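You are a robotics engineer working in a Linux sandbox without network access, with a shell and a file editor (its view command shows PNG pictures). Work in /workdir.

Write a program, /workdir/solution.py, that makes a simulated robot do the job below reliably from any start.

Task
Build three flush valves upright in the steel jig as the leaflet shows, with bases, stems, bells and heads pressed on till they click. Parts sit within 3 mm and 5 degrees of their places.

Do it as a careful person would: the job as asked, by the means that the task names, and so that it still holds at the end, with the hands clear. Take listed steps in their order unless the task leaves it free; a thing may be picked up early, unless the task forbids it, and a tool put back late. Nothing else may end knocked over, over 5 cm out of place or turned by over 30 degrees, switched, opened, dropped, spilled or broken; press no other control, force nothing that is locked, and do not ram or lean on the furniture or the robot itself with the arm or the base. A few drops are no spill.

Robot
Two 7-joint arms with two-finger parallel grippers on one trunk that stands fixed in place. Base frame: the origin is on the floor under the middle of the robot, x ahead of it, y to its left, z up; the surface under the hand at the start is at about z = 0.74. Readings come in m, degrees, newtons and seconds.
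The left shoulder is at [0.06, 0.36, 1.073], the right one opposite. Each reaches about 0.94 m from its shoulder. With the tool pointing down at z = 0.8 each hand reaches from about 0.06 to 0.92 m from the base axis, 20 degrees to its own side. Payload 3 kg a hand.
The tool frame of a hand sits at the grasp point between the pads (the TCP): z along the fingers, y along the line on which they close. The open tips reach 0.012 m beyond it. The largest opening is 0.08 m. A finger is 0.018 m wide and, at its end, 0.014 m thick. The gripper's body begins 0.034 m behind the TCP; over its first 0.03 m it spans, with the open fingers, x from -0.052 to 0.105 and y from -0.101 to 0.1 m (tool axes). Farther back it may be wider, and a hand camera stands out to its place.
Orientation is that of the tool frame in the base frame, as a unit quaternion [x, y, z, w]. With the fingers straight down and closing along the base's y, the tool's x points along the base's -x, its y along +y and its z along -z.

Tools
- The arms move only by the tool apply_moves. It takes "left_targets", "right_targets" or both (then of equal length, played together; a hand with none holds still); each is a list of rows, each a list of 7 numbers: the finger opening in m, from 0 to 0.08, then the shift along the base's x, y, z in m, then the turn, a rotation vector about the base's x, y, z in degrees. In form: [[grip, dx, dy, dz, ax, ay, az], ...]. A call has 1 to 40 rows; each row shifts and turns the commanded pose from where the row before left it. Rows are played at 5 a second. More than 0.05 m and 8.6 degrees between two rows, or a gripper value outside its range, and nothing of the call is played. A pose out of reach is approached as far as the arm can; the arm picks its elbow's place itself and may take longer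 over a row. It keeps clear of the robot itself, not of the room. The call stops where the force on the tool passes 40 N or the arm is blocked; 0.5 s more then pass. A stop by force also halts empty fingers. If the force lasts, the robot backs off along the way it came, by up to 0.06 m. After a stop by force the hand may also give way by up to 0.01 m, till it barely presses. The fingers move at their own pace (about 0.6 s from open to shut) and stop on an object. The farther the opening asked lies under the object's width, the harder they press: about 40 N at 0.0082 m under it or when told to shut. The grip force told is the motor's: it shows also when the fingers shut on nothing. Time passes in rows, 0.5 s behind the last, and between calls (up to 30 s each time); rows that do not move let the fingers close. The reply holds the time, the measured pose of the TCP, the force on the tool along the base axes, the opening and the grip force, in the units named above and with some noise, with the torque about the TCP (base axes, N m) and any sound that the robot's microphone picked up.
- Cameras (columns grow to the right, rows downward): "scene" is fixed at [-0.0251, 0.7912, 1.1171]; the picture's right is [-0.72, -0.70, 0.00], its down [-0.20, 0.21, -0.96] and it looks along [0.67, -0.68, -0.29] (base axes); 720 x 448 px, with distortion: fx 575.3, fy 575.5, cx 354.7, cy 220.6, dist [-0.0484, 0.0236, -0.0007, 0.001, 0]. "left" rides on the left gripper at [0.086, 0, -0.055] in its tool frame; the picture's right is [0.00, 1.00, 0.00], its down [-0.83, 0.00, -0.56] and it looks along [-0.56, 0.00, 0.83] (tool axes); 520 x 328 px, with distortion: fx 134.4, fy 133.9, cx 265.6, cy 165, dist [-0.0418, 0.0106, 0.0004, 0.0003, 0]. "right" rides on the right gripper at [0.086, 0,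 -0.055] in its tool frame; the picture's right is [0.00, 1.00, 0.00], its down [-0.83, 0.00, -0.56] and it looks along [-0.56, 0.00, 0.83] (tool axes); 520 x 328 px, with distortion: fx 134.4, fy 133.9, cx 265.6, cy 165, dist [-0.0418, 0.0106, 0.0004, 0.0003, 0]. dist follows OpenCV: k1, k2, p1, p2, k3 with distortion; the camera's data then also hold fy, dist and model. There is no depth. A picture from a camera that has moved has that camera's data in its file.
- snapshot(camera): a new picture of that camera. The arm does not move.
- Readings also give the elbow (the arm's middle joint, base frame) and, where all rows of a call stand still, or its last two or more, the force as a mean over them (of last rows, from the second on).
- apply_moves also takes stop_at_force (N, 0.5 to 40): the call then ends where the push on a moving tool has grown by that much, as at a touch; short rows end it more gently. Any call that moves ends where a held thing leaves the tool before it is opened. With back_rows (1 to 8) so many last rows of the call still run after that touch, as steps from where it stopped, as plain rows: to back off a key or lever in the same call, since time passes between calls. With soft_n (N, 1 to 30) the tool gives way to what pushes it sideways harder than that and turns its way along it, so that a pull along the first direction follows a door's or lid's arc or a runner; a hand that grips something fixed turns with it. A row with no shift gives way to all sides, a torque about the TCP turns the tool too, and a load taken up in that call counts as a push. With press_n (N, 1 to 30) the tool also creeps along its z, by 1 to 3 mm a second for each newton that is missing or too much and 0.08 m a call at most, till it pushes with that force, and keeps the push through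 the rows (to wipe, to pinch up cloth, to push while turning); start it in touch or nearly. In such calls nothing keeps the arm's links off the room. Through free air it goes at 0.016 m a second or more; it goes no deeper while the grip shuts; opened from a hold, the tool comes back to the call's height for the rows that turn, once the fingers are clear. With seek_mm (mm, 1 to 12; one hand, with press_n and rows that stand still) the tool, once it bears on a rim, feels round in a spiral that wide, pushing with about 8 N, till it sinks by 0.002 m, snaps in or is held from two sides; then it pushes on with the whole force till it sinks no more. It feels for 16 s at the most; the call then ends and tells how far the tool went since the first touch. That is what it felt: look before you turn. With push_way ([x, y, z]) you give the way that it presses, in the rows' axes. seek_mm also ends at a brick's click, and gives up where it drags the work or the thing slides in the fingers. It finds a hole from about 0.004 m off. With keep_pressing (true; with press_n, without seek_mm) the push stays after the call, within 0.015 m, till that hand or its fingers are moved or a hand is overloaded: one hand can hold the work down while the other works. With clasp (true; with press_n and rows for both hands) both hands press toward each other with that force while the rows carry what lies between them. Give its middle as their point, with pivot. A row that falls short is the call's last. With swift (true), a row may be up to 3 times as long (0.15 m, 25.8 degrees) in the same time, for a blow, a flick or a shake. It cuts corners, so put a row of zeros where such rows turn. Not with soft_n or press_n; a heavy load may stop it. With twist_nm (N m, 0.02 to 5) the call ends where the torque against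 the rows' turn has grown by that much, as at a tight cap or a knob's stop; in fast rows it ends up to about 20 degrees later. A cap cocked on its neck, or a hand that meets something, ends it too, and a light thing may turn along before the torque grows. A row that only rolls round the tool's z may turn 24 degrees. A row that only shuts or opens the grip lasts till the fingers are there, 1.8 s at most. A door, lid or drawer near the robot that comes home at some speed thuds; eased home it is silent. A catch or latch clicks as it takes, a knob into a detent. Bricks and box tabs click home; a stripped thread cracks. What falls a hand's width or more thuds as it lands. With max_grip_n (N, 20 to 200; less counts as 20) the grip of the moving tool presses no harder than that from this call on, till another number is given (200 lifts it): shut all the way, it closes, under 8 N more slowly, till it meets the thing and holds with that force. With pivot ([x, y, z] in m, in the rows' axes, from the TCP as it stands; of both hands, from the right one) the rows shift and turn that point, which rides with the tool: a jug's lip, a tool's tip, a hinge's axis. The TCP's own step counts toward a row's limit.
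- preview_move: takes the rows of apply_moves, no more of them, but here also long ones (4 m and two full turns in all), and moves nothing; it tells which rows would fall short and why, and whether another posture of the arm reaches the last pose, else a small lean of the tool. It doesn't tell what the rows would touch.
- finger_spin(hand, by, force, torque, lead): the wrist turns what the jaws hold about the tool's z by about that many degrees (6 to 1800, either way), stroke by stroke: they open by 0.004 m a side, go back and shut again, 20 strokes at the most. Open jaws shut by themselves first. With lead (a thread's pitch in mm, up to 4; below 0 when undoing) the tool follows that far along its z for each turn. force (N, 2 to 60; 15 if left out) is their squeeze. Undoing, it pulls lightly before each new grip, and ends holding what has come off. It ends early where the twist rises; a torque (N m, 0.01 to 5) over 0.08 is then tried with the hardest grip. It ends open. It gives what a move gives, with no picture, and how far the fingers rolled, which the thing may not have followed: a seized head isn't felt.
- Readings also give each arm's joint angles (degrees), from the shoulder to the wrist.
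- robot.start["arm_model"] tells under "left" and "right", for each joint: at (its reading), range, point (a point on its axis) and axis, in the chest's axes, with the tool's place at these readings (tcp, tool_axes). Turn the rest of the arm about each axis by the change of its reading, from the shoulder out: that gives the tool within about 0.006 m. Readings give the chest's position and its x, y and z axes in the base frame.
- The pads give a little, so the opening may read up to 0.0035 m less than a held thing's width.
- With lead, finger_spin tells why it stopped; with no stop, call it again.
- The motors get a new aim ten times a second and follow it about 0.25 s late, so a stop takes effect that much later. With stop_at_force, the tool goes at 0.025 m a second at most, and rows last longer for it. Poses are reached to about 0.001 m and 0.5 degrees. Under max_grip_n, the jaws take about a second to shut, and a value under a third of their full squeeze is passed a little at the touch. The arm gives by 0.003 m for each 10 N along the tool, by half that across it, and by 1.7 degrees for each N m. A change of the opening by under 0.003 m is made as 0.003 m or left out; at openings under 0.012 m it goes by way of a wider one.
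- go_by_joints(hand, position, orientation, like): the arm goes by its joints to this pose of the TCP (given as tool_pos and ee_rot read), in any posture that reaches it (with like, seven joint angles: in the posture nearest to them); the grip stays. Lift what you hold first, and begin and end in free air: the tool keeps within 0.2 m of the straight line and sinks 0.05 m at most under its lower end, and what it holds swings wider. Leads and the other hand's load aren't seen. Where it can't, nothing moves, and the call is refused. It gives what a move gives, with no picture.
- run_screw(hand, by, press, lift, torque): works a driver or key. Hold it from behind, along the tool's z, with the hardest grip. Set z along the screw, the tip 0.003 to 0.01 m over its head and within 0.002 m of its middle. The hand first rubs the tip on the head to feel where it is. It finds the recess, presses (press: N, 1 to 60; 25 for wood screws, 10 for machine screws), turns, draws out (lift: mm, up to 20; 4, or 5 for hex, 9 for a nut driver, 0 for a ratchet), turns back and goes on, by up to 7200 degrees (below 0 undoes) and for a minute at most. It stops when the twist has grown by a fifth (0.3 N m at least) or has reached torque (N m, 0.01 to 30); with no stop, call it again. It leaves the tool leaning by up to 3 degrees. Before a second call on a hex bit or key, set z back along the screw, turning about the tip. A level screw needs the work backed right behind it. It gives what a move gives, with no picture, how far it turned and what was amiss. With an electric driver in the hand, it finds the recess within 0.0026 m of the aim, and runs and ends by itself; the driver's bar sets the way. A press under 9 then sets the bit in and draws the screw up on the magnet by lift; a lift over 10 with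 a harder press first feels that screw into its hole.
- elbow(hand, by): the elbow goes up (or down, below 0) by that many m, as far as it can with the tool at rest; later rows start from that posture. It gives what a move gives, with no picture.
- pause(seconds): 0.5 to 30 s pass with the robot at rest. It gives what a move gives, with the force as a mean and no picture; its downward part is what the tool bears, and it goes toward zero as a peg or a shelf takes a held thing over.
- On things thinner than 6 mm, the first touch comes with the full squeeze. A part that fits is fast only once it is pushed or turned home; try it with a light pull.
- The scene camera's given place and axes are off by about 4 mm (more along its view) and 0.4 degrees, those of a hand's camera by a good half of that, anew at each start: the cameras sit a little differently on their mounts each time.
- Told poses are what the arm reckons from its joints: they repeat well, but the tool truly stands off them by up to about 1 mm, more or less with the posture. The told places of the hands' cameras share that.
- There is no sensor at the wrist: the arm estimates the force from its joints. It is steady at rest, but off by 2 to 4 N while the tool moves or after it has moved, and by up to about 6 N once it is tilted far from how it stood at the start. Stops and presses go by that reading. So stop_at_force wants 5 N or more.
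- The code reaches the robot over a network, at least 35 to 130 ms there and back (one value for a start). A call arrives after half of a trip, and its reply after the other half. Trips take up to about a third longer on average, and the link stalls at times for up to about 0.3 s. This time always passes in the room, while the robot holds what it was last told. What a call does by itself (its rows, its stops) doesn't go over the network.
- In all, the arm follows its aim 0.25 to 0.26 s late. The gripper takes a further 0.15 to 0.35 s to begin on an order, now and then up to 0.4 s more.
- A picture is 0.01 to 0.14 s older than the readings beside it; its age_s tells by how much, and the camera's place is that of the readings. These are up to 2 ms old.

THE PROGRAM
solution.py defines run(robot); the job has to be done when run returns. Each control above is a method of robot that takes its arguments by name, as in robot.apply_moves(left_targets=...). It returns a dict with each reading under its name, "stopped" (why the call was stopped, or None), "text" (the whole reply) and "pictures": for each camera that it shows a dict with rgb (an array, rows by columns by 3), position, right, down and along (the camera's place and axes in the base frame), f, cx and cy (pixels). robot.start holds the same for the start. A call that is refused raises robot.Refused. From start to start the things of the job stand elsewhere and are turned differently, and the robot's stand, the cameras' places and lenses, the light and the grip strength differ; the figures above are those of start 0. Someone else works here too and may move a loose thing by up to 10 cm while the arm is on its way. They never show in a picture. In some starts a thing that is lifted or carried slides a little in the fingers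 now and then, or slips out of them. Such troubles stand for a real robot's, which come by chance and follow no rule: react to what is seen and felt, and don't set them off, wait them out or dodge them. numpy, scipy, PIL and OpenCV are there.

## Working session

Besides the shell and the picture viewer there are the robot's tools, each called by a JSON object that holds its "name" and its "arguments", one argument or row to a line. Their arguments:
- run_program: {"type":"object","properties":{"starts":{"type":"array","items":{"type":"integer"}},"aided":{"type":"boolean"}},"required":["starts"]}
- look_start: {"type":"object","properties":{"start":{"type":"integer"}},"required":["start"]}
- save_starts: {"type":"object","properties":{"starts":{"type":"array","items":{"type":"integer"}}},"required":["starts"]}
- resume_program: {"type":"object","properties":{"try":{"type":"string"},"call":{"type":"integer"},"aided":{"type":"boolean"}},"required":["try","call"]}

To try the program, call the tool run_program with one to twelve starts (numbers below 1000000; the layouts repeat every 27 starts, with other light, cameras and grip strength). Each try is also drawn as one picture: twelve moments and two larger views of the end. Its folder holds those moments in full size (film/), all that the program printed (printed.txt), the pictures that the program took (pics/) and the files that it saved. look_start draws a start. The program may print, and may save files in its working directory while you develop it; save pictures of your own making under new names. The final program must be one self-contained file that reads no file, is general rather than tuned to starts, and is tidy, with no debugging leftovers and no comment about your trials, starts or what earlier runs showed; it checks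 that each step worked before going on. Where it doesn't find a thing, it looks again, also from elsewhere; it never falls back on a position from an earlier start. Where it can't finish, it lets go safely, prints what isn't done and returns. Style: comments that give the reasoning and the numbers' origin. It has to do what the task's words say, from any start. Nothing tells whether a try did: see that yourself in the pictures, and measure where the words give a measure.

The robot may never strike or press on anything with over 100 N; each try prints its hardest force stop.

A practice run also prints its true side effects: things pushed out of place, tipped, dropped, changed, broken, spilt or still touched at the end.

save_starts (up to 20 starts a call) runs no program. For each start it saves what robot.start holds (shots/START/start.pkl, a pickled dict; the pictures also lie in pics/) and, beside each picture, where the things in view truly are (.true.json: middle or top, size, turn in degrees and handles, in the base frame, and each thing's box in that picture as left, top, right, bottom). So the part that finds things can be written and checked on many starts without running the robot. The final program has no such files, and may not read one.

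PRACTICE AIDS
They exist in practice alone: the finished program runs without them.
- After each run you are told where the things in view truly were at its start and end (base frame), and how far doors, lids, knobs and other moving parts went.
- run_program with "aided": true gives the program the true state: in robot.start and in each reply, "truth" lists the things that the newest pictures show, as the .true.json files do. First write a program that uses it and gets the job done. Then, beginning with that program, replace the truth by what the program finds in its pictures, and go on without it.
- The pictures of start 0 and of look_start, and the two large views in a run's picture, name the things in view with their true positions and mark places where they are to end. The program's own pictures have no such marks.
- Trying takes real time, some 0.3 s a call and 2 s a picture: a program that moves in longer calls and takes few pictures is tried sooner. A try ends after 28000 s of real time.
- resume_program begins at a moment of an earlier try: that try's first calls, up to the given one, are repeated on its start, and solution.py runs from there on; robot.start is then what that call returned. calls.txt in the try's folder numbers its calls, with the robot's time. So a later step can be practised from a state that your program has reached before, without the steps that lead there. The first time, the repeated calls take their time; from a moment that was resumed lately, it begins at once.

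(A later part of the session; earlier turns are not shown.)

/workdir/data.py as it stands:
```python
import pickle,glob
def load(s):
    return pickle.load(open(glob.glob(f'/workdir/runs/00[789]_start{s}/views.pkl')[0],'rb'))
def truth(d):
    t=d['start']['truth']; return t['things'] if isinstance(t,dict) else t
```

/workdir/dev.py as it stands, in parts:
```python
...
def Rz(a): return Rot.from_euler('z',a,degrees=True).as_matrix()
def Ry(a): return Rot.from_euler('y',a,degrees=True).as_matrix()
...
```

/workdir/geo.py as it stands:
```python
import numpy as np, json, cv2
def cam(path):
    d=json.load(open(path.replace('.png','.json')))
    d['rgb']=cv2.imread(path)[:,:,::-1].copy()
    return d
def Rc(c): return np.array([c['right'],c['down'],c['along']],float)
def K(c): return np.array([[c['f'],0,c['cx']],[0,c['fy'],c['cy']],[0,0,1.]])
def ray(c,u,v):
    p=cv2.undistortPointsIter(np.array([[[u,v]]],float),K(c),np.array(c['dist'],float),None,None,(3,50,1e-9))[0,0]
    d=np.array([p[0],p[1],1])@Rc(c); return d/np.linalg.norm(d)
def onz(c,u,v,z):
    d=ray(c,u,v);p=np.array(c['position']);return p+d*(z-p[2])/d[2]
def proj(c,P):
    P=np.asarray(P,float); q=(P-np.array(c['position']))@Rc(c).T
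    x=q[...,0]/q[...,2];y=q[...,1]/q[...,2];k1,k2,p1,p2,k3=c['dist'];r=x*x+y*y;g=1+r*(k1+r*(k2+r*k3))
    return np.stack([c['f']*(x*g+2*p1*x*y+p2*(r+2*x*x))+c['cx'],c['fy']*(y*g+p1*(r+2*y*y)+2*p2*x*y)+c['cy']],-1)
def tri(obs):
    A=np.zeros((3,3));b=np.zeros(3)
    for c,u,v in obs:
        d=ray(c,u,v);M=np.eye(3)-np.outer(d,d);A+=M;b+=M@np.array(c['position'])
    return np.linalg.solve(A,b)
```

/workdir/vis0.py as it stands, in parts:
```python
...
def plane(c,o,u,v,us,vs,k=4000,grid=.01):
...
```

View /workdir/v/a.png

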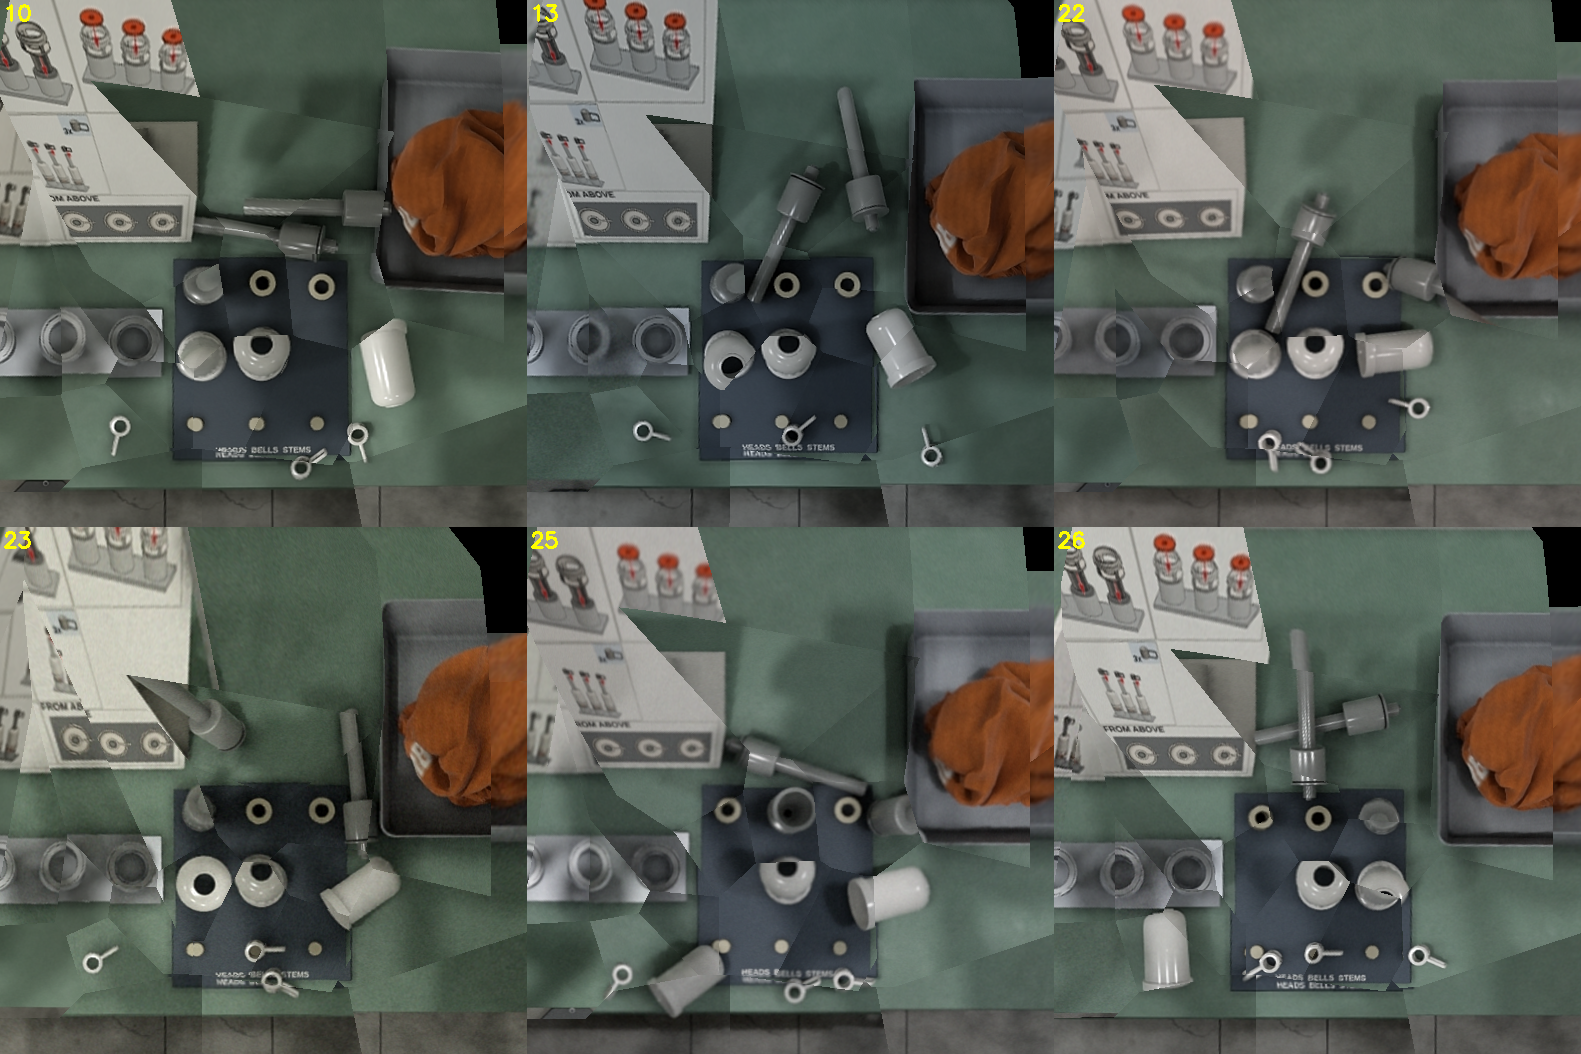

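```bash
cd /workdir; python3 -c "
from vis0 import *
V=load(sorted(glob.glob('runs/005_start0/pics/*_right.png')))
N={c['name'][-13:-10]:c for c in V}
c=N['067']
print(c['position'])
# stem axis from picture: foot pin and tube end
a=onz(c,410-(1297-1080)/1.8,240-(750-432)/1.8,.776);b=onz(c,410-(1355-1080)/1.8,240-(462-432)/1.8,.751);print(a,b,np.linalg.norm(a-b))
u=(b-a)/np.linalg.norm(b-a);v=np.cross([0,0,1],u);v/=np.linalg.norm(v)
i1=plane(c,a,u,v,(-.02,.255),(-.04,.04),k=5000)
c=N['062']
import data
d=data.load(0)
W=d['views']
for w in W: w['rgb']=w['rgb']
i2=plane(W[7],a,u,v,(-.02,.255),(-.04,.04),k=5000)
i3=plane(N['062'],[.60,-.475,.777],[.87,-.49,0],[.49,.87,0],(-.085,.07),(-.05,.05),k=5000)
i4=plane(N['051'],[.425,-.127,.769],[1,0,0],[0,1,0],(-.04,.08),(-.05,.05),k=5000)
w=i1.shape[1]
cv2.imwrite('v/a.png',np.vstack([i1,np.hstack([i3[:500],i4[:500]])[:,:w] if i3.shape[1]+i4.shape[1]>=w else np.pad(np.hstack([i3[:500],i4[:500]]),((0,0),(0,w-i3.shape[1]-i4.shape[1]),(0,0)))]))
"
```

```text
[0.779, -0.3852, 0.9003]
[ 0.77110198 -0.36758333  0.776     ] [ 1.01707044 -0.40203052  0.751     ] 0.24962390443557303
```

View /workdir/v/a.png

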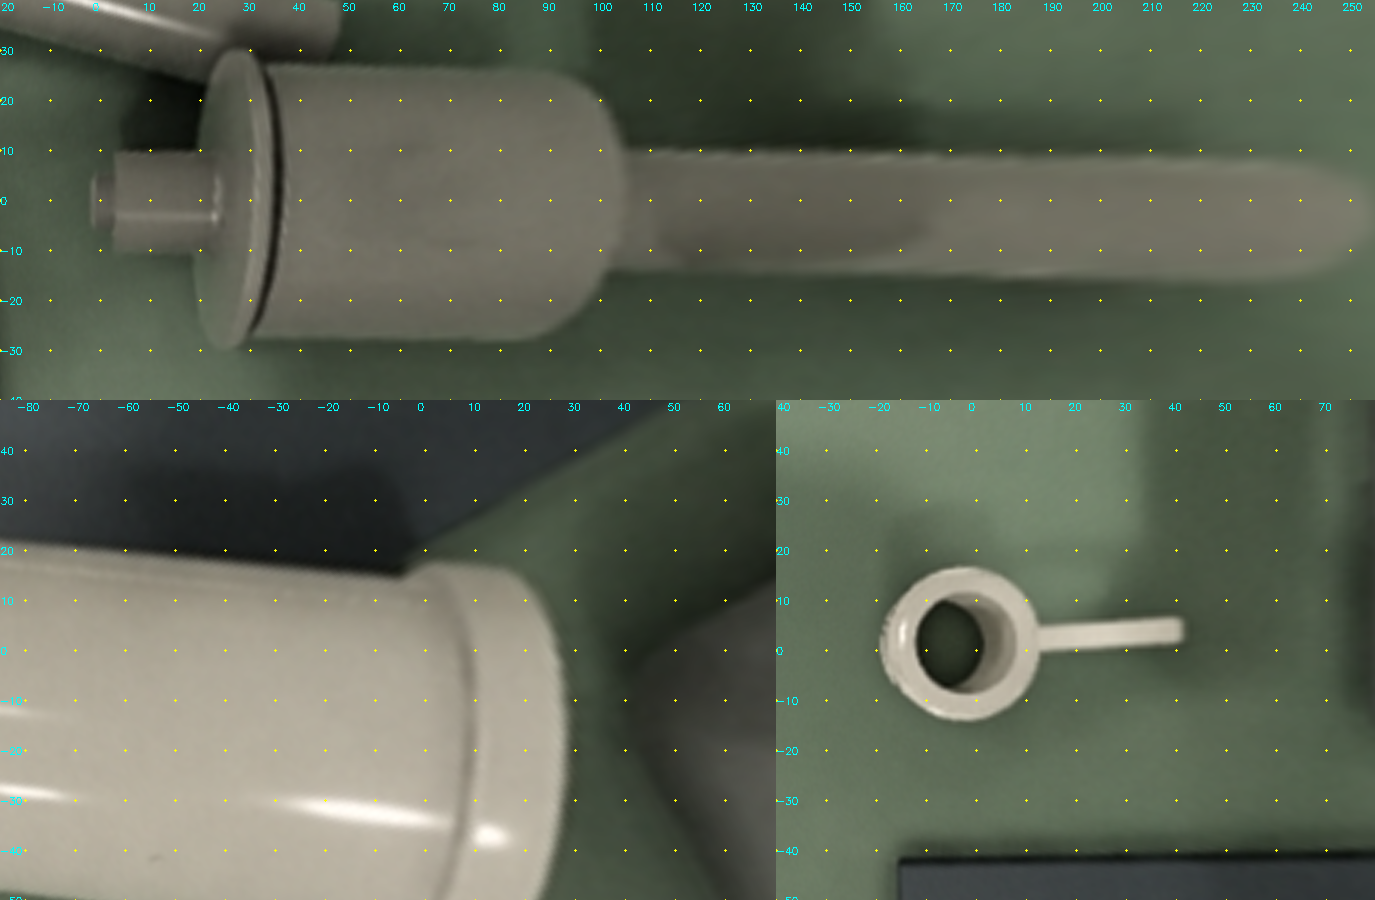

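```bash
cd /workdir; mkdir -p src; cat > src/a_base.py <<'E'
import copy
import itertools

import cv2
import numpy as np
from scipy import ndimage
from scipy.spatial.transform import Rotation

X, Y, Z = np.eye(3)
MM = 0.001
TABLE = 0.74                                    # bench top, from the task
DOWN = np.diag([-1.0, 1.0, -1.0])               # tool axes with the fingers straight down
OPEN = 0.08                                     # largest finger opening


# ---------------------------------------------------------------- geometry

def norm(v):
    return np.linalg.norm(v, axis=-1)


def unit(v):
    return v / np.maximum(norm(v), 1e-12)[..., None]


def dot(a, b):
    return np.einsum("...i,...i->...", a, b)


def turn(axis, degrees):
    """Rotation matrix (or matrices) about a unit axis."""
    return Rotation.from_rotvec(np.asarray(axis) * np.asarray(degrees, float)[..., None], degrees=True).as_matrix()


def rotvec(R):
    return Rotation.from_matrix(R).as_rotvec()


def angle(a, b):
    return np.degrees(np.arccos(np.clip(dot(a, b), -1, 1)))


def frame(z, x=(0.8, 0.36, 0.48)):
    """Axes with the given z and with x as near to the given x as can be."""
    z = unit(np.asarray(z, float))
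    y = unit(np.cross(z, x))
    return np.stack([np.cross(y, z), y, z], -1)


def pose(p, R=np.eye(3)):
    """Homogeneous pose (or poses)."""
    p, R = np.asarray(p, float), np.asarray(R, float)
    T = np.zeros(np.broadcast_shapes(p.shape[:-1], R.shape[:-2]) + (4, 4))
    T[..., :3, :3], T[..., :3, 3], T[..., 3, 3] = R, p, 1
    return T


def pos(T):
    return T[..., :3, 3]


def rot(T):
    return T[..., :3, :3]


def axis(T, i=2):
    return T[..., :3, i]


def inv(T):
    R = np.swapaxes(rot(T), -1, -2)
    return pose(-np.einsum("...ij,...j->...i", R, pos(T)), R)


def carry(T, points):
    """Points (n, 3) moved by a pose, or by each of many poses."""
    return points @ np.swapaxes(rot(T), -1, -2) + pos(T)[..., None, :]


def shifted(T, d):
    return pose(pos(T) + d, rot(T))


def between(A, B, step, degrees):
    """Poses on the straight way from A to B, without A, at most that far apart."""
    d, w = pos(B) - pos(A), rotvec(rot(B) @ rot(A).T)
    n = int(max(1, np.ceil(norm(d) / step), np.ceil(np.degrees(norm(w)) / degrees)))
    f = np.arange(1, n + 1)[:, None] / n
    return pose(pos(A) + f * d, Rotation.from_rotvec(f * w).as_matrix() @ rot(A))
E
cat > src/k_chain.py <<'E'
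class Chain:
    """Kinematics of one arm, for many postures at once."""

    def __init__(self, model, chest):
        self.zero = np.radians(model["at"])
        self.low, self.high = np.radians(model["range"]).T
        self.points = np.array(model["point"]) + chest
        self.axes = unit(np.array(model["axis"]))
        self.tool = pose(np.array(model["tcp"]) + chest, Rotation.from_matrix(np.array(model["tool_axes"]).T).as_matrix())
        self.skew = np.cross(np.eye(3), self.axes[:, None])

    def forward(self, q):
        """Tool poses, and a point and the axis of each joint."""
        R, t = np.tile(np.eye(3), (len(q), 1, 1)), np.zeros((len(q), 3))
        points, axes = [], []
        for p, a, K, d in zip(self.points, self.axes, self.skew, (q - self.zero).T):
            points.append(R @ p + t)
            axes.append(R @ a)
            R = R @ (np.eye(3) + np.sin(d)[:, None, None] * K + (1 - np.cos(d))[:, None, None] * (K @ K))
            t = points[-1] - R @ p
        return pose(t, R) @ self.tool, np.stack(points, 1), np.stack(axes, 1)

    def margin(self, q):
        """Degrees left to the nearest joint limit."""
        return np.degrees(np.minimum(q - self.low, self.high - q).min(-1))

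    def solve(self, T, q, rounds=30, centre=0.0):
        """Damped least squares from the postures q. `centre` spends the spare joint on keeping off the limits."""
        q, room = np.array(q), np.radians(4)
        for i in range(rounds + 1):
            now, points, axes = self.forward(q)
            error = np.hstack([pos(T) - pos(now), 0.3 * rotvec(rot(T) @ np.swapaxes(rot(now), 1, 2))])
            if i == rounds:
                return q, norm(error) < 0.001
            J = np.concatenate([np.cross(axes, pos(now)[:, None] - points), 0.3 * axes], 2)
            free = np.where((q <= self.low + room) | (q >= self.high - room), 0.1, 1.0)
            pull = centre * (i < rounds - 5) * (np.exp(3 * (self.low - q)) - np.exp(3 * (q - self.high)))
            A = np.einsum("nji,nj,njk->nik", J, free, J) + 2e-4 * np.eye(6)
            miss = error - np.einsum("nji,nj->ni", J, pull)
            step = free * np.einsum("nji,ni->nj", J, np.linalg.solve(A, miss[..., None])[..., 0]) + pull
            step *= np.minimum(1, 0.5 / np.maximum(np.abs(step).max(1), 1e-9))[:, None]
            q = np.clip(q + step, self.low + room, self.high - room)
E
cat >> dev.py <<'E'
exec(open('/workdir/src/a_base.py').read()); exec(open('/workdir/src/k_chain.py').read())
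def postures(ch,T,n=60,seed=0):
    rng=np.random.default_rng(seed)
    q0=np.radians(rng.uniform([-60,-20,-60,60,-150,10,-180],[60,70,60,140,150,150,100],(n,7)))
    q,ok=ch.solve(np.broadcast_to(T,(n,4,4)),q0,40,.5); q=q[ok]
    return q[np.argsort(-ch.margin(q))]
E
python3 -c "
from dev import *
import pickle,time
np.set_printoptions(precision=2,suppress=True,linewidth=150)
st=pickle.load(open('shots/0/start.pkl','rb'))
ch=Chain(st['arm_model']['right'],np.array(st['chest position']))
import data
V=[c for c in data.load(0)['views'] if c['hand']=='right']
T,_,_=ch.forward(np.radians([c['q'] for c in V]));print(np.abs(pos(T)-[c['tool'][0] for c in V]).max(0)*1e3)
for name,p,t,roll in [('bell pick',[.572,-.322,.83],82,180),('place',[.586,.121,.91],82,180),('place hi',[.586,.121,1.14],82,180),('place far',[.74,.17,1.14],82,180),('near',[.52,-.3,.83],82,180),('place under',[.586,.121,.91],70,0)]:
    T=pose(p,Ry(-t)@DOWN@Rz(roll));t0=time.time();q=postures(ch,T);print(name,len(q),time.time()-t0)
    _,P,_=ch.forward(q)
    last=[]
    for a,pp in zip(q,P):
        if all(np.abs(a-b).max()>.6 for b in last) and len(last)<4: last.append(a);print('  ',np.degrees(a).round(),ch.margin(a).round(),pp[3],pp[4])
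"
```

```text
[1.   0.69 0.67]
bell pick 49 0.018384456634521484
   [ -93.  -64.  122.  146. -152.   59.   49.] 12.0 [ 0.15 -0.06  1.17] [ 0.38 -0.26  0.92]
   [  84.   61.  -57.  147. -153.   61.   46.] 11.0 [ 0.16 -0.07  1.19] [ 0.38 -0.26  0.92]
   [-80.  72.  58. 148. 157.  67. -59.] 7.0 [ 0.18 -0.66  1.13] [ 0.37 -0.4   0.9 ]
place 36 0.01712656021118164
   [  83.   44.  -36.  106. -104.   46.  -25.] 55.0 [ 0.14 -0.1   1.26] [0.39 0.08 1.02]
   [  53.   37.   -1.  107. -117.   62.  -31.] 47.0 [ 0.21 -0.16  1.28] [0.39 0.08 1.01]
   [-80. -57. 122. 105. -91.  30. -23.] 42.0 [ 0.08 -0.06  1.21] [0.39 0.09 1.02]
   [110.  79. -76. 107. -66.  10. -30.] 20.0 [ 0.03 -0.04  1.11] [0.39 0.08 1.01]
place hi 32 0.017045259475708008
   [  85.   18.  -38.  108. -100.   45.  -53.] 64.0 [ 0.12 -0.21  1.35] [0.39 0.05 1.22]
   [-68. -38. 104. 108. -82.  25. -52.] 58.0 [ 0.05 -0.14  1.31] [0.39 0.05 1.22]
   [  48.   14.    4.  109. -106.   54.  -55.] 58.0 [ 0.16 -0.24  1.36] [0.39 0.05 1.22]
   [  17.   18.   39.  109. -112.   62.  -57.] 52.0 [ 0.19 -0.27  1.36] [0.39 0.05 1.22]
place far 34 0.01708197593688965
   [  43.   41.   -0.   70. -100.   43.  -68.] 58.0 [ 0.26 -0.18  1.26] [0.54 0.09 1.2 ]
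   [-102.  -56.  118.   73.  -52.   19.  -76.] 43.0 [ 0.19 -0.1   1.22] [0.54 0.08 1.19]
   [ 84.  69. -77.  76. -16.  12. -96.] 30.0 [ 0.17 -0.07  1.17] [0.53 0.08 1.16]
near 49 0.016988754272460938
   [ -85.  -61.  124.  153. -145.   59.   46.] 19.0 [ 0.1  -0.06  1.19] [ 0.32 -0.24  0.92]
   [  91.   55.  -55.  154. -147.   62.   42.] 17.0 [ 0.12 -0.07  1.21] [ 0.32 -0.24  0.92]
   [-83.  74.  55. 156. 153.  73. -63.] 11.0 [ 0.16 -0.67  1.11] [ 0.32 -0.38  0.9 ]
place under 38 0.017001628875732422
   [111.  82. -71. 113.  17.  -1.  72.] 17.0 [ 0.02 -0.04  1.09] [0.38 0.04 0.96]
   [-69. -83. 109. 113.  20.  -1.  70.] 16.0 [ 0.02 -0.04  1.09] [0.38 0.04 0.95]
   [-86. -78. 123.  74. 148. -28. -70.] 5.0 [ 0.11 -0.04  1.1 ] [0.38 0.2  0.95]
   [ 94.  77. -56.  74. 147. -28. -69.] 5.0 [ 0.11 -0.04  1.1 ] [0.38 0.2  0.95]
```

```bash
cd /workdir; ls -la; ls src; cat dev.py; cat src/a_base.py; cat src/k_chain.py
```

```text
total 88
drwxr-xr-x  9 agent agent 4096 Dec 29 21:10 .
drwxr-xr-x 22 root  root  4096 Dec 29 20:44 ..
drwxr-xr-x  2 agent agent 4096 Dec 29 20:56 __pycache__
-rw-r--r--  1 agent agent  176 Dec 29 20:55 corr0_left.npy
-rw-r--r--  1 agent agent  214 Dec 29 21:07 data.py
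-rw-r--r--  1 agent agent 2648 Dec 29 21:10 dev.py
-rw-r--r--  1 agent agent 1063 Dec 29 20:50 geo.py
-rw-r--r--  1 agent agent  468 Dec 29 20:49 lt.py
-rw-r--r--  1 agent agent  663 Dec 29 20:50 lt2.py
-rw-r--r--  1 agent agent 1444 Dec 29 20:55 m1.py
-rw-r--r--  1 agent agent  542 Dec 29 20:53 mont.py
-rw-r--r--  1 agent agent  957 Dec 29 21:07 ortho.py
drwxr-xr-x  2 agent agent 4096 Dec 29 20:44 pics
-rw-r--r--  1 agent agent  752 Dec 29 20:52 rect.py
drwxr-xr-x 33 agent agent 4096 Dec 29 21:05 runs
drwxr-xr-x 32 agent agent 4096 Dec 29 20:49 shots
-rw-r--r--  1 agent agent 1653 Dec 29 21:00 solution.py
drwxr-xr-x  2 agent agent 4096 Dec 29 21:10 src
drwxr-xr-x  3 agent agent 4096 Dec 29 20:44 start0
drwxr-xr-x  2 agent agent 4096 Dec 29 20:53 v
-rw-r--r--  1 agent agent 3629 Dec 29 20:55 vis0.py
a_base.py
k_chain.py
import numpy as np, time
from scipy.spatial.transform import Rotation as Rot
DOWN=np.array([[-1.,0,0],[0,1,0],[0,0,-1]])
def Rz(a): return Rot.from_euler('z',a,degrees=True).as_matrix()
def Ry(a): return Rot.from_euler('y',a,degrees=True).as_matrix()
def Rx(a): return Rot.from_euler('x',a,degrees=True).as_matrix()
class Dev:
    def __init__(s,robot):
        s.r=robot; s.verbose=True; s.last=robot.start; s.grip={'left':s.last['left_finger_gap'],'right':s.last['right_finger_gap']}
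        for h in s.grip: s.grip[h]=min(.08,s.grip[h])
    def pose(s,h): return np.array(s.last[h+'_tool_pos']),Rot.from_quat(s.last[h+'_ee_rot']).as_matrix()
    def rows(s,h,p,R,grip=None,step=.04,astep=8):
        p0,R0=s.pose(h)
        if R is None:R=R0
        if grip is not None: s.grip[h]=grip
        d=np.array(p)-p0; rv=Rot.from_matrix(R@R0.T).as_rotvec(degrees=True)
        n=int(max(1,np.ceil(np.linalg.norm(d)/step),np.ceil(np.linalg.norm(rv)/astep)))
        return [[s.grip[h],*(d/n),*(rv/n)]]*n
    def show(s,h,tag=''):
        l=s.last
        if s.verbose: print(tag,'t',l['clock'],l[h+'_tool_pos'],np.round(Rot.from_matrix(s.pose(h)[1]@DOWN.T).as_rotvec(degrees=True),1),'F',l[h+'_wrist_force'],'M',l[h+'_moment'],'gap',l[h+'_finger_gap'],l[h+'_finger_force'],'q',l[h+'_joint angles'],l['stopped'],[x for x in l['text'].split('\n') if not x.startswith(('left_','right_','clock','chest','left joints','right joints'))])
    def go(s,h,p,R=None,grip=None,step=.04,astep=8,tag='',**kw):
        rows=[list(map(float,r)) for r in s.rows(h,p,R,grip,step,astep)]
        s.last=s.r.apply_moves(**{h+'_targets':rows},**kw); s.show(h,tag); return s.last
    def by(s,h,d,**kw): return s.go(h,s.pose(h)[0]+np.array(d),None,**kw)
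    def snap(s,c):
        r=s.r.snapshot(camera=c); return r['pictures'][c]
    def hold(s,h,grip=None,n=1,tag='',**kw):
        if grip is not None: s.grip[h]=grip
        s.last=s.r.apply_moves(**{h+'_targets':[[s.grip[h],0,0,0,0,0,0]]*n},**kw); s.show(h,tag); return s.last
    def truth(s,name,cam='scene'):
        r=s.r.snapshot(camera=cam)
        t=r.get('truth')
        if isinstance(t,dict): t=t['things']
        print('   TRUTH',[(x['centre'],x['yaw'],x['tilt']) for x in t if name in x['name']])
        return [x for x in t if name in x['name']]
exec(open('/workdir/src/a_base.py').read()); exec(open('/workdir/src/k_chain.py').read())
def postures(ch,T,n=60,seed=0):
    rng=np.random.default_rng(seed)
    q0=np.radians(rng.uniform([-60,-20,-60,60,-150,10,-180],[60,70,60,140,150,150,100],(n,7)))
    q,ok=ch.solve(np.broadcast_to(T,(n,4,4)),q0,40,.5); q=q[ok]
    return q[np.argsort(-ch.margin(q))]
import copy
import itertools

import cv2
import numpy as np
from scipy import ndimage
from scipy.spatial.transform import Rotation

X, Y, Z = np.eye(3)
MM = 0.001
TABLE = 0.74                                    # bench top, from the task
DOWN = np.diag([-1.0, 1.0, -1.0])               # tool axes with the fingers straight down
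OPEN = 0.08                                     # largest finger opening


# ---------------------------------------------------------------- geometry

def norm(v):
    return np.linalg.norm(v, axis=-1)


def unit(v):
    return v / np.maximum(norm(v), 1e-12)[..., None]


def dot(a, b):
    return np.einsum("...i,...i->...", a, b)


def turn(axis, degrees):
    """Rotation matrix (or matrices) about a unit axis."""
    return Rotation.from_rotvec(np.asarray(axis) * np.asarray(degrees, float)[..., None], degrees=True).as_matrix()


def rotvec(R):
    return Rotation.from_matrix(R).as_rotvec()


def angle(a, b):
    return np.degrees(np.arccos(np.clip(dot(a, b), -1, 1)))


def frame(z, x=(0.8, 0.36, 0.48)):
    """Axes with the given z and with x as near to the given x as can be."""
    z = unit(np.asarray(z, float))
    y = unit(np.cross(z, x))
    return np.stack([np.cross(y, z), y, z], -1)


def pose(p, R=np.eye(3)):
    """Homogeneous pose (or poses)."""
    p, R = np.asarray(p, float), np.asarray(R, float)
    T = np.zeros(np.broadcast_shapes(p.shape[:-1], R.shape[:-2]) + (4, 4))
    T[..., :3, :3], T[..., :3, 3], T[..., 3, 3] = R, p, 1
    return T


def pos(T):
    return T[..., :3, 3]


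def rot(T):
    return T[..., :3, :3]


def axis(T, i=2):
    return T[..., :3, i]


def inv(T):
    R = np.swapaxes(rot(T), -1, -2)
    return pose(-np.einsum("...ij,...j->...i", R, pos(T)), R)


def carry(T, points):
    """Points (n, 3) moved by a pose, or by each of many poses."""
    return points @ np.swapaxes(rot(T), -1, -2) + pos(T)[..., None, :]


def shifted(T, d):
    return pose(pos(T) + d, rot(T))


def between(A, B, step, degrees):
    """Poses on the straight way from A to B, without A, at most that far apart."""
    d, w = pos(B) - pos(A), rotvec(rot(B) @ rot(A).T)
    n = int(max(1, np.ceil(norm(d) / step), np.ceil(np.degrees(norm(w)) / degrees)))
    f = np.arange(1, n + 1)[:, None] / n
    return pose(pos(A) + f * d, Rotation.from_rotvec(f * w).as_matrix() @ rot(A))
class Chain:
    """Kinematics of one arm, for many postures at once."""

    def __init__(self, model, chest):
        self.zero = np.radians(model["at"])
        self.low, self.high = np.radians(model["range"]).T
        self.points = np.array(model["point"]) + chest
        self.axes = unit(np.array(model["axis"]))
        self.tool = pose(np.array(model["tcp"]) + chest, Rotation.from_matrix(np.array(model["tool_axes"]).T).as_matrix())
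        self.skew = np.cross(np.eye(3), self.axes[:, None])

    def forward(self, q):
        """Tool poses, and a point and the axis of each joint."""
        R, t = np.tile(np.eye(3), (len(q), 1, 1)), np.zeros((len(q), 3))
        points, axes = [], []
        for p, a, K, d in zip(self.points, self.axes, self.skew, (q - self.zero).T):
            points.append(R @ p + t)
            axes.append(R @ a)
            R = R @ (np.eye(3) + np.sin(d)[:, None, None] * K + (1 - np.cos(d))[:, None, None] * (K @ K))
            t = points[-1] - R @ p
        return pose(t, R) @ self.tool, np.stack(points, 1), np.stack(axes, 1)

    def margin(self, q):
        """Degrees left to the nearest joint limit."""
        return np.degrees(np.minimum(q - self.low, self.high - q).min(-1))

    def solve(self, T, q, rounds=30, centre=0.0):
        """Damped least squares from the postures q. `centre` spends the spare joint on keeping off the limits."""
        q, room = np.array(q), np.radians(4)
        for i in range(rounds + 1):
            now, points, axes = self.forward(q)
            error = np.hstack([pos(T) - pos(now), 0.3 * rotvec(rot(T) @ np.swapaxes(rot(now), 1, 2))])
            if i == rounds:
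                return q, norm(error) < 0.001
            J = np.concatenate([np.cross(axes, pos(now)[:, None] - points), 0.3 * axes], 2)
            free = np.where((q <= self.low + room) | (q >= self.high - room), 0.1, 1.0)
            pull = centre * (i < rounds - 5) * (np.exp(3 * (self.low - q)) - np.exp(3 * (q - self.high)))
            A = np.einsum("nji,nj,njk->nik", J, free, J) + 2e-4 * np.eye(6)
            miss = error - np.einsum("nji,nj->ni", J, pull)
            step = free * np.einsum("nji,ni->nj", J, np.linalg.solve(A, miss[..., None])[..., 0]) + pull
            step *= np.minimum(1, 0.5 / np.maximum(np.abs(step).max(1), 1e-9))[:, None]
            q = np.clip(q + step, self.low + room, self.high - room)
```

```bash
cd /workdir; cat geo.py vis0.py data.py mont.py; cat solution.py; ls runs; ls runs/006*; ls runs/007_start0
```

```text
import numpy as np, json, cv2
def cam(path):
    d=json.load(open(path.replace('.png','.json')))
    d['rgb']=cv2.imread(path)[:,:,::-1].copy()
    return d
def Rc(c): return np.array([c['right'],c['down'],c['along']],float)
def K(c): return np.array([[c['f'],0,c['cx']],[0,c['fy'],c['cy']],[0,0,1.]])
def ray(c,u,v):
    p=cv2.undistortPointsIter(np.array([[[u,v]]],float),K(c),np.array(c['dist'],float),None,None,(3,50,1e-9))[0,0]
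    d=np.array([p[0],p[1],1])@Rc(c); return d/np.linalg.norm(d)
def onz(c,u,v,z):
    d=ray(c,u,v);p=np.array(c['position']);return p+d*(z-p[2])/d[2]
def proj(c,P):
    P=np.asarray(P,float); q=(P-np.array(c['position']))@Rc(c).T
    x=q[...,0]/q[...,2];y=q[...,1]/q[...,2];k1,k2,p1,p2,k3=c['dist'];r=x*x+y*y;g=1+r*(k1+r*(k2+r*k3))
    return np.stack([c['f']*(x*g+2*p1*x*y+p2*(r+2*x*x))+c['cx'],c['fy']*(y*g+p1*(r+2*y*y)+2*p2*x*y)+c['cy']],-1)
def tri(obs):
    A=np.zeros((3,3));b=np.zeros(3)
    for c,u,v in obs:
        d=ray(c,u,v);M=np.eye(3)-np.outer(d,d);A+=M;b+=M@np.array(c['position'])
    return np.linalg.solve(A,b)
from geo import *
import glob
from scipy.spatial.transform import Rotation as Rot
def load(fs):
    V=[]
    for f in fs:
        c=cam(f); c['img']=cv2.GaussianBlur(c['rgb'].astype(np.float32),(0,0),.5); c['p0']=np.array(c['position']); c['R0']=Rc(c); c['name']=f; V.append(c)
    return V
def setcorr(V,x):
    for c in V:
        c['position']=c['p0']+x[:3]@c['R0']; R=Rot.from_rotvec(x[3:]).as_matrix().T@c['R0']
        c['right'],c['down'],c['along']=R
def basis(a):
    u=np.cross(a,[1,0,0] if abs(a[0])<.9 else [0,1,0]);u/=np.linalg.norm(u);return u,np.cross(a,u)
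def circle(p,a,r,h,n=72):
    u,v=basis(a);t=np.arange(n)*2*np.pi/n
    e=np.outer(np.cos(t),u)+np.outer(np.sin(t),v)
    return p+h*a+r*e,np.cross(a,e),e
def okpix(c,X,uv):
    dep=(X-c['position'])@np.array(c['along'])
    return (dep>.02)&(uv[...,0]>6)&(uv[...,0]<513)&(uv[...,1]>6)&(uv[...,1]<198)
def measure(c,X,T,w):
    uv=proj(c,X);t=proj(c,X+1e-5*T)-uv;t/=np.linalg.norm(t,axis=1)[:,None];n=np.stack([-t[:,1],t[:,0]],1)
    s=np.arange(-w,w+.01,.25);S=(uv[:,None]+s[None,:,None]*n[:,None]).astype(np.float32)
    I=cv2.remap(c['img'],S[...,0],S[...,1],cv2.INTER_CUBIC)
    G=np.linalg.norm(I[:,4:]-I[:,:-4],axis=2); k=np.clip(G.argmax(1),1,G.shape[1]-2);i=np.arange(len(k))
    a,b,d=G[i,k-1],G[i,k],G[i,k+1]
    ok=(b>=a)&(b>=d)&(b>3)&okpix(c,X,uv)
    r=s[k+2]+.25*.5*(a-d)/np.minimum(a-2*b+d,-1e-6)
    g=np.stack([((proj(c,X+1e-5*e)-uv)*n).sum(1)/1e-5 for e in np.eye(3)],1)
    return r,g,ok,b
def rhmap(V,p,a,rs,hs,n=48):
    out=np.zeros((len(hs),len(rs)));cnt=np.zeros_like(out)+1e-9
    _,T,e=circle(p,a,1,0,n)
    X=p+hs[:,None,None,None]*a+rs[None,:,None,None]*e
    for c in V:
        uv=proj(c,X);t=proj(c,X+1e-5*T)-uv;t/=np.linalg.norm(t,axis=-1)[...,None]+1e-12;nn=np.stack([-t[...,1],t[...,0]],-1)*.5
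        sm=lambda S:cv2.remap(c['img'],S[...,0].reshape(-1,n).astype(np.float32),S[...,1].reshape(-1,n).astype(np.float32),cv2.INTER_CUBIC).reshape(len(hs),len(rs),n,3)
        G=np.sqrt(np.linalg.norm(sm(uv+nn)-sm(uv-nn),axis=-1));ok=okpix(c,X,uv)
        out+=(G*ok).sum(-1);cnt+=ok.sum(-1)
    return out/cnt
def showmap(m,rs,hs,k=3):
    m=(m-np.percentile(m,10))/(m.max()-np.percentile(m,10));im=cv2.applyColorMap((np.clip(m,0,1)*255).astype(np.uint8),cv2.COLORMAP_INFERNO)
    im=cv2.resize(im[::-1],None,fx=k,fy=k,interpolation=cv2.INTER_LINEAR)
    for i,h in enumerate(hs[::-1]):
        if abs(h*100-round(h*100))<1e-4: cv2.putText(im,'%d'%round(h*1000),(0,i*k+5),0,.4,(255,255,255))
    for i,r in enumerate(rs):
        if abs(r*100-round(r*100))<1e-4: cv2.putText(im,'|%d'%round(r*1000),(i*k,im.shape[0]-3),0,.4,(255,255,255))
    return im
def peaks(m,rs,hs,n=10):
    from scipy.ndimage import maximum_filter
    I=np.argwhere((m==maximum_filter(m,7)));I=I[np.argsort(-m[tuple(I.T)])][:n]
    return " ".join("(%.2f %.2f %.1f)"%(rs[j]*1e3,hs[i]*1e3,m[i,j]) for i,j in I)
def plane(c,o,u,v,us,vs,k=4000,grid=.01):
    a=np.arange(us[0],us[1],1/k);b=np.arange(vs[1],vs[0],-1/k)
    P=np.array(o)+a[None,:,None]*np.array(u)+b[:,None,None]*np.array(v)
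    uv=proj(c,P).astype(np.float32);im=cv2.remap(c['rgb'],uv[...,0],uv[...,1],cv2.INTER_CUBIC)[:,:,::-1].copy()
    for x in np.arange(np.ceil(us[0]/grid),us[1]/grid)*grid:
        for y in np.arange(np.ceil(vs[0]/grid),vs[1]/grid)*grid:
            cv2.circle(im,(int(round((x-us[0])*k)),int(round((vs[1]-y)*k))),1,(0,255,255),-1)
        cv2.putText(im,'%d'%round(x*1e3),(int((x-us[0])*k)-8,10),0,.33,(255,255,0))
    for y in np.arange(np.ceil(vs[0]/grid),vs[1]/grid)*grid: cv2.putText(im,'%d'%round(y*1e3),(0,int((vs[1]-y)*k)+4),0,.33,(255,255,0))
    return im
import pickle,glob
def load(s):
    return pickle.load(open(glob.glob(f'/workdir/runs/00[789]_start{s}/views.pkl')[0],'rb'))
def truth(d):
    t=d['start']['truth']; return t['things'] if isinstance(t,dict) else t
import sys,glob,cv2,numpy as np,os
def mont(files,out,crop=(130,0,400,230),k=2.,cols=3,rot=True):
    ims=[]
    for f in files:
        im=cv2.imread(f)
        if crop: im=im[crop[1]:crop[3],crop[0]:crop[2]]
        if rot: im=im[::-1,::-1]
        im=cv2.resize(im,None,fx=k,fy=k,interpolation=cv2.INTER_CUBIC)
        cv2.putText(im,os.path.basename(f)[:-4],(3,14),0,.5,(0,255,255),1); ims.append(im)
    while len(ims)%cols: ims.append(ims[0]*0)
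    cv2.imwrite(out,np.vstack([np.hstack(ims[i:i+cols]) for i in range(0,len(ims),cols)]))
import sys,time,os,pickle
sys.path.insert(0,'/workdir')
from dev import *
def run(robot):
    d=Dev(robot); d.verbose=False
    t=robot.start['truth']; t=t['things'] if isinstance(t,dict) else t
    S=sorted([x['centre'] for x in t if x['name']=='disc seal'],key=lambda c:c[1])[1]
    J=np.array([S[0]+.021,S[1]-.32,0]); out=[]
    def view(h,x,y,yaw,z=1.04,tilt=0):
        p=J+[x,y,z]; sh=np.array([.06,.36 if h=='left' else -.36,z]); v=p-sh; L=np.linalg.norm(v)
        if L>.76: p=sh+v*.76/L
        rows=[list(map(float,r)) for r in d.rows(h,p,Rz(yaw)@Ry(-tilt)@DOWN,step=.045)]
        d.last=robot.apply_moves(**{h+'_targets':rows+[[.08,0,0,0,0,0,0]]})
        if d.last['stopped']: print(h,x,y,d.last['stopped'])
        r=robot.snapshot(camera=h); c=dict(r['pictures'][h]); c['hand']=h; c['tool']=d.pose(h); c['q']=d.last[h+'_joint angles']; c['truth']=r.get('truth'); out.append(c)
    for h in('left','right'):
        p,R=d.pose(h); d.go(h,[p[0],p[1],max(p[2],1.05)],R)
    d.go('left',[.45,.45,1.05],DOWN)
    for a in [(-.15,-.6,0),(-.2,-.35,0),(-.2,-.1,0),(.02,-.1,0),(.02,-.32,0),(0,-.55,0),(.2,-.42,0),(.15,-.2,0),(.15,-.52,90),(.22,-.33,90),(.22,-.33,170),(0,-.3,170),(-.05,-.3,60),(.15,-.25,-60),(-.1,-.15,-90),(0,-.02,-60),(0,-.02,-60,.91),(0,-.02,10,.91),(-.02,-.02,10,.91,25),(0,-.02,90,.91),(0,-.02,90)]:
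        view('right',*a)
    d.go('right',[.45,-.45,1.05],DOWN)
    for a in [(-.08,.34,0),(.1,.34,0),(.05,.25,-90),(.05,.2,30),(-.05,.05,0),(0,.02,60),(0,.02,60,.91),(0,.02,-10,.91),(-.02,.02,-10,.91,25),(0,.02,-90,.91)]:
        view('left',*a)
    pickle.dump(dict(views=out,J=J,start=robot.start),open('views.pkl','wb'))
002_start1
004_start0
005_start0
006_start0
007_start0
007_start1
007_start2
007_start3
007_start4
007_start5
007_start6
007_start7
007_start8
008_start10
008_start11
008_start12
008_start13
008_start14
008_start15
008_start16
008_start17
008_start9
009_start18
009_start19
009_start20
009_start21
009_start22
009_start23
009_start24
009_start25
009_start26
calls.txt
film
film.png
pics
printed.txt
solution.py
calls.txt
film
film.png
pics
printed.txt
solution.py
views.pkl
```

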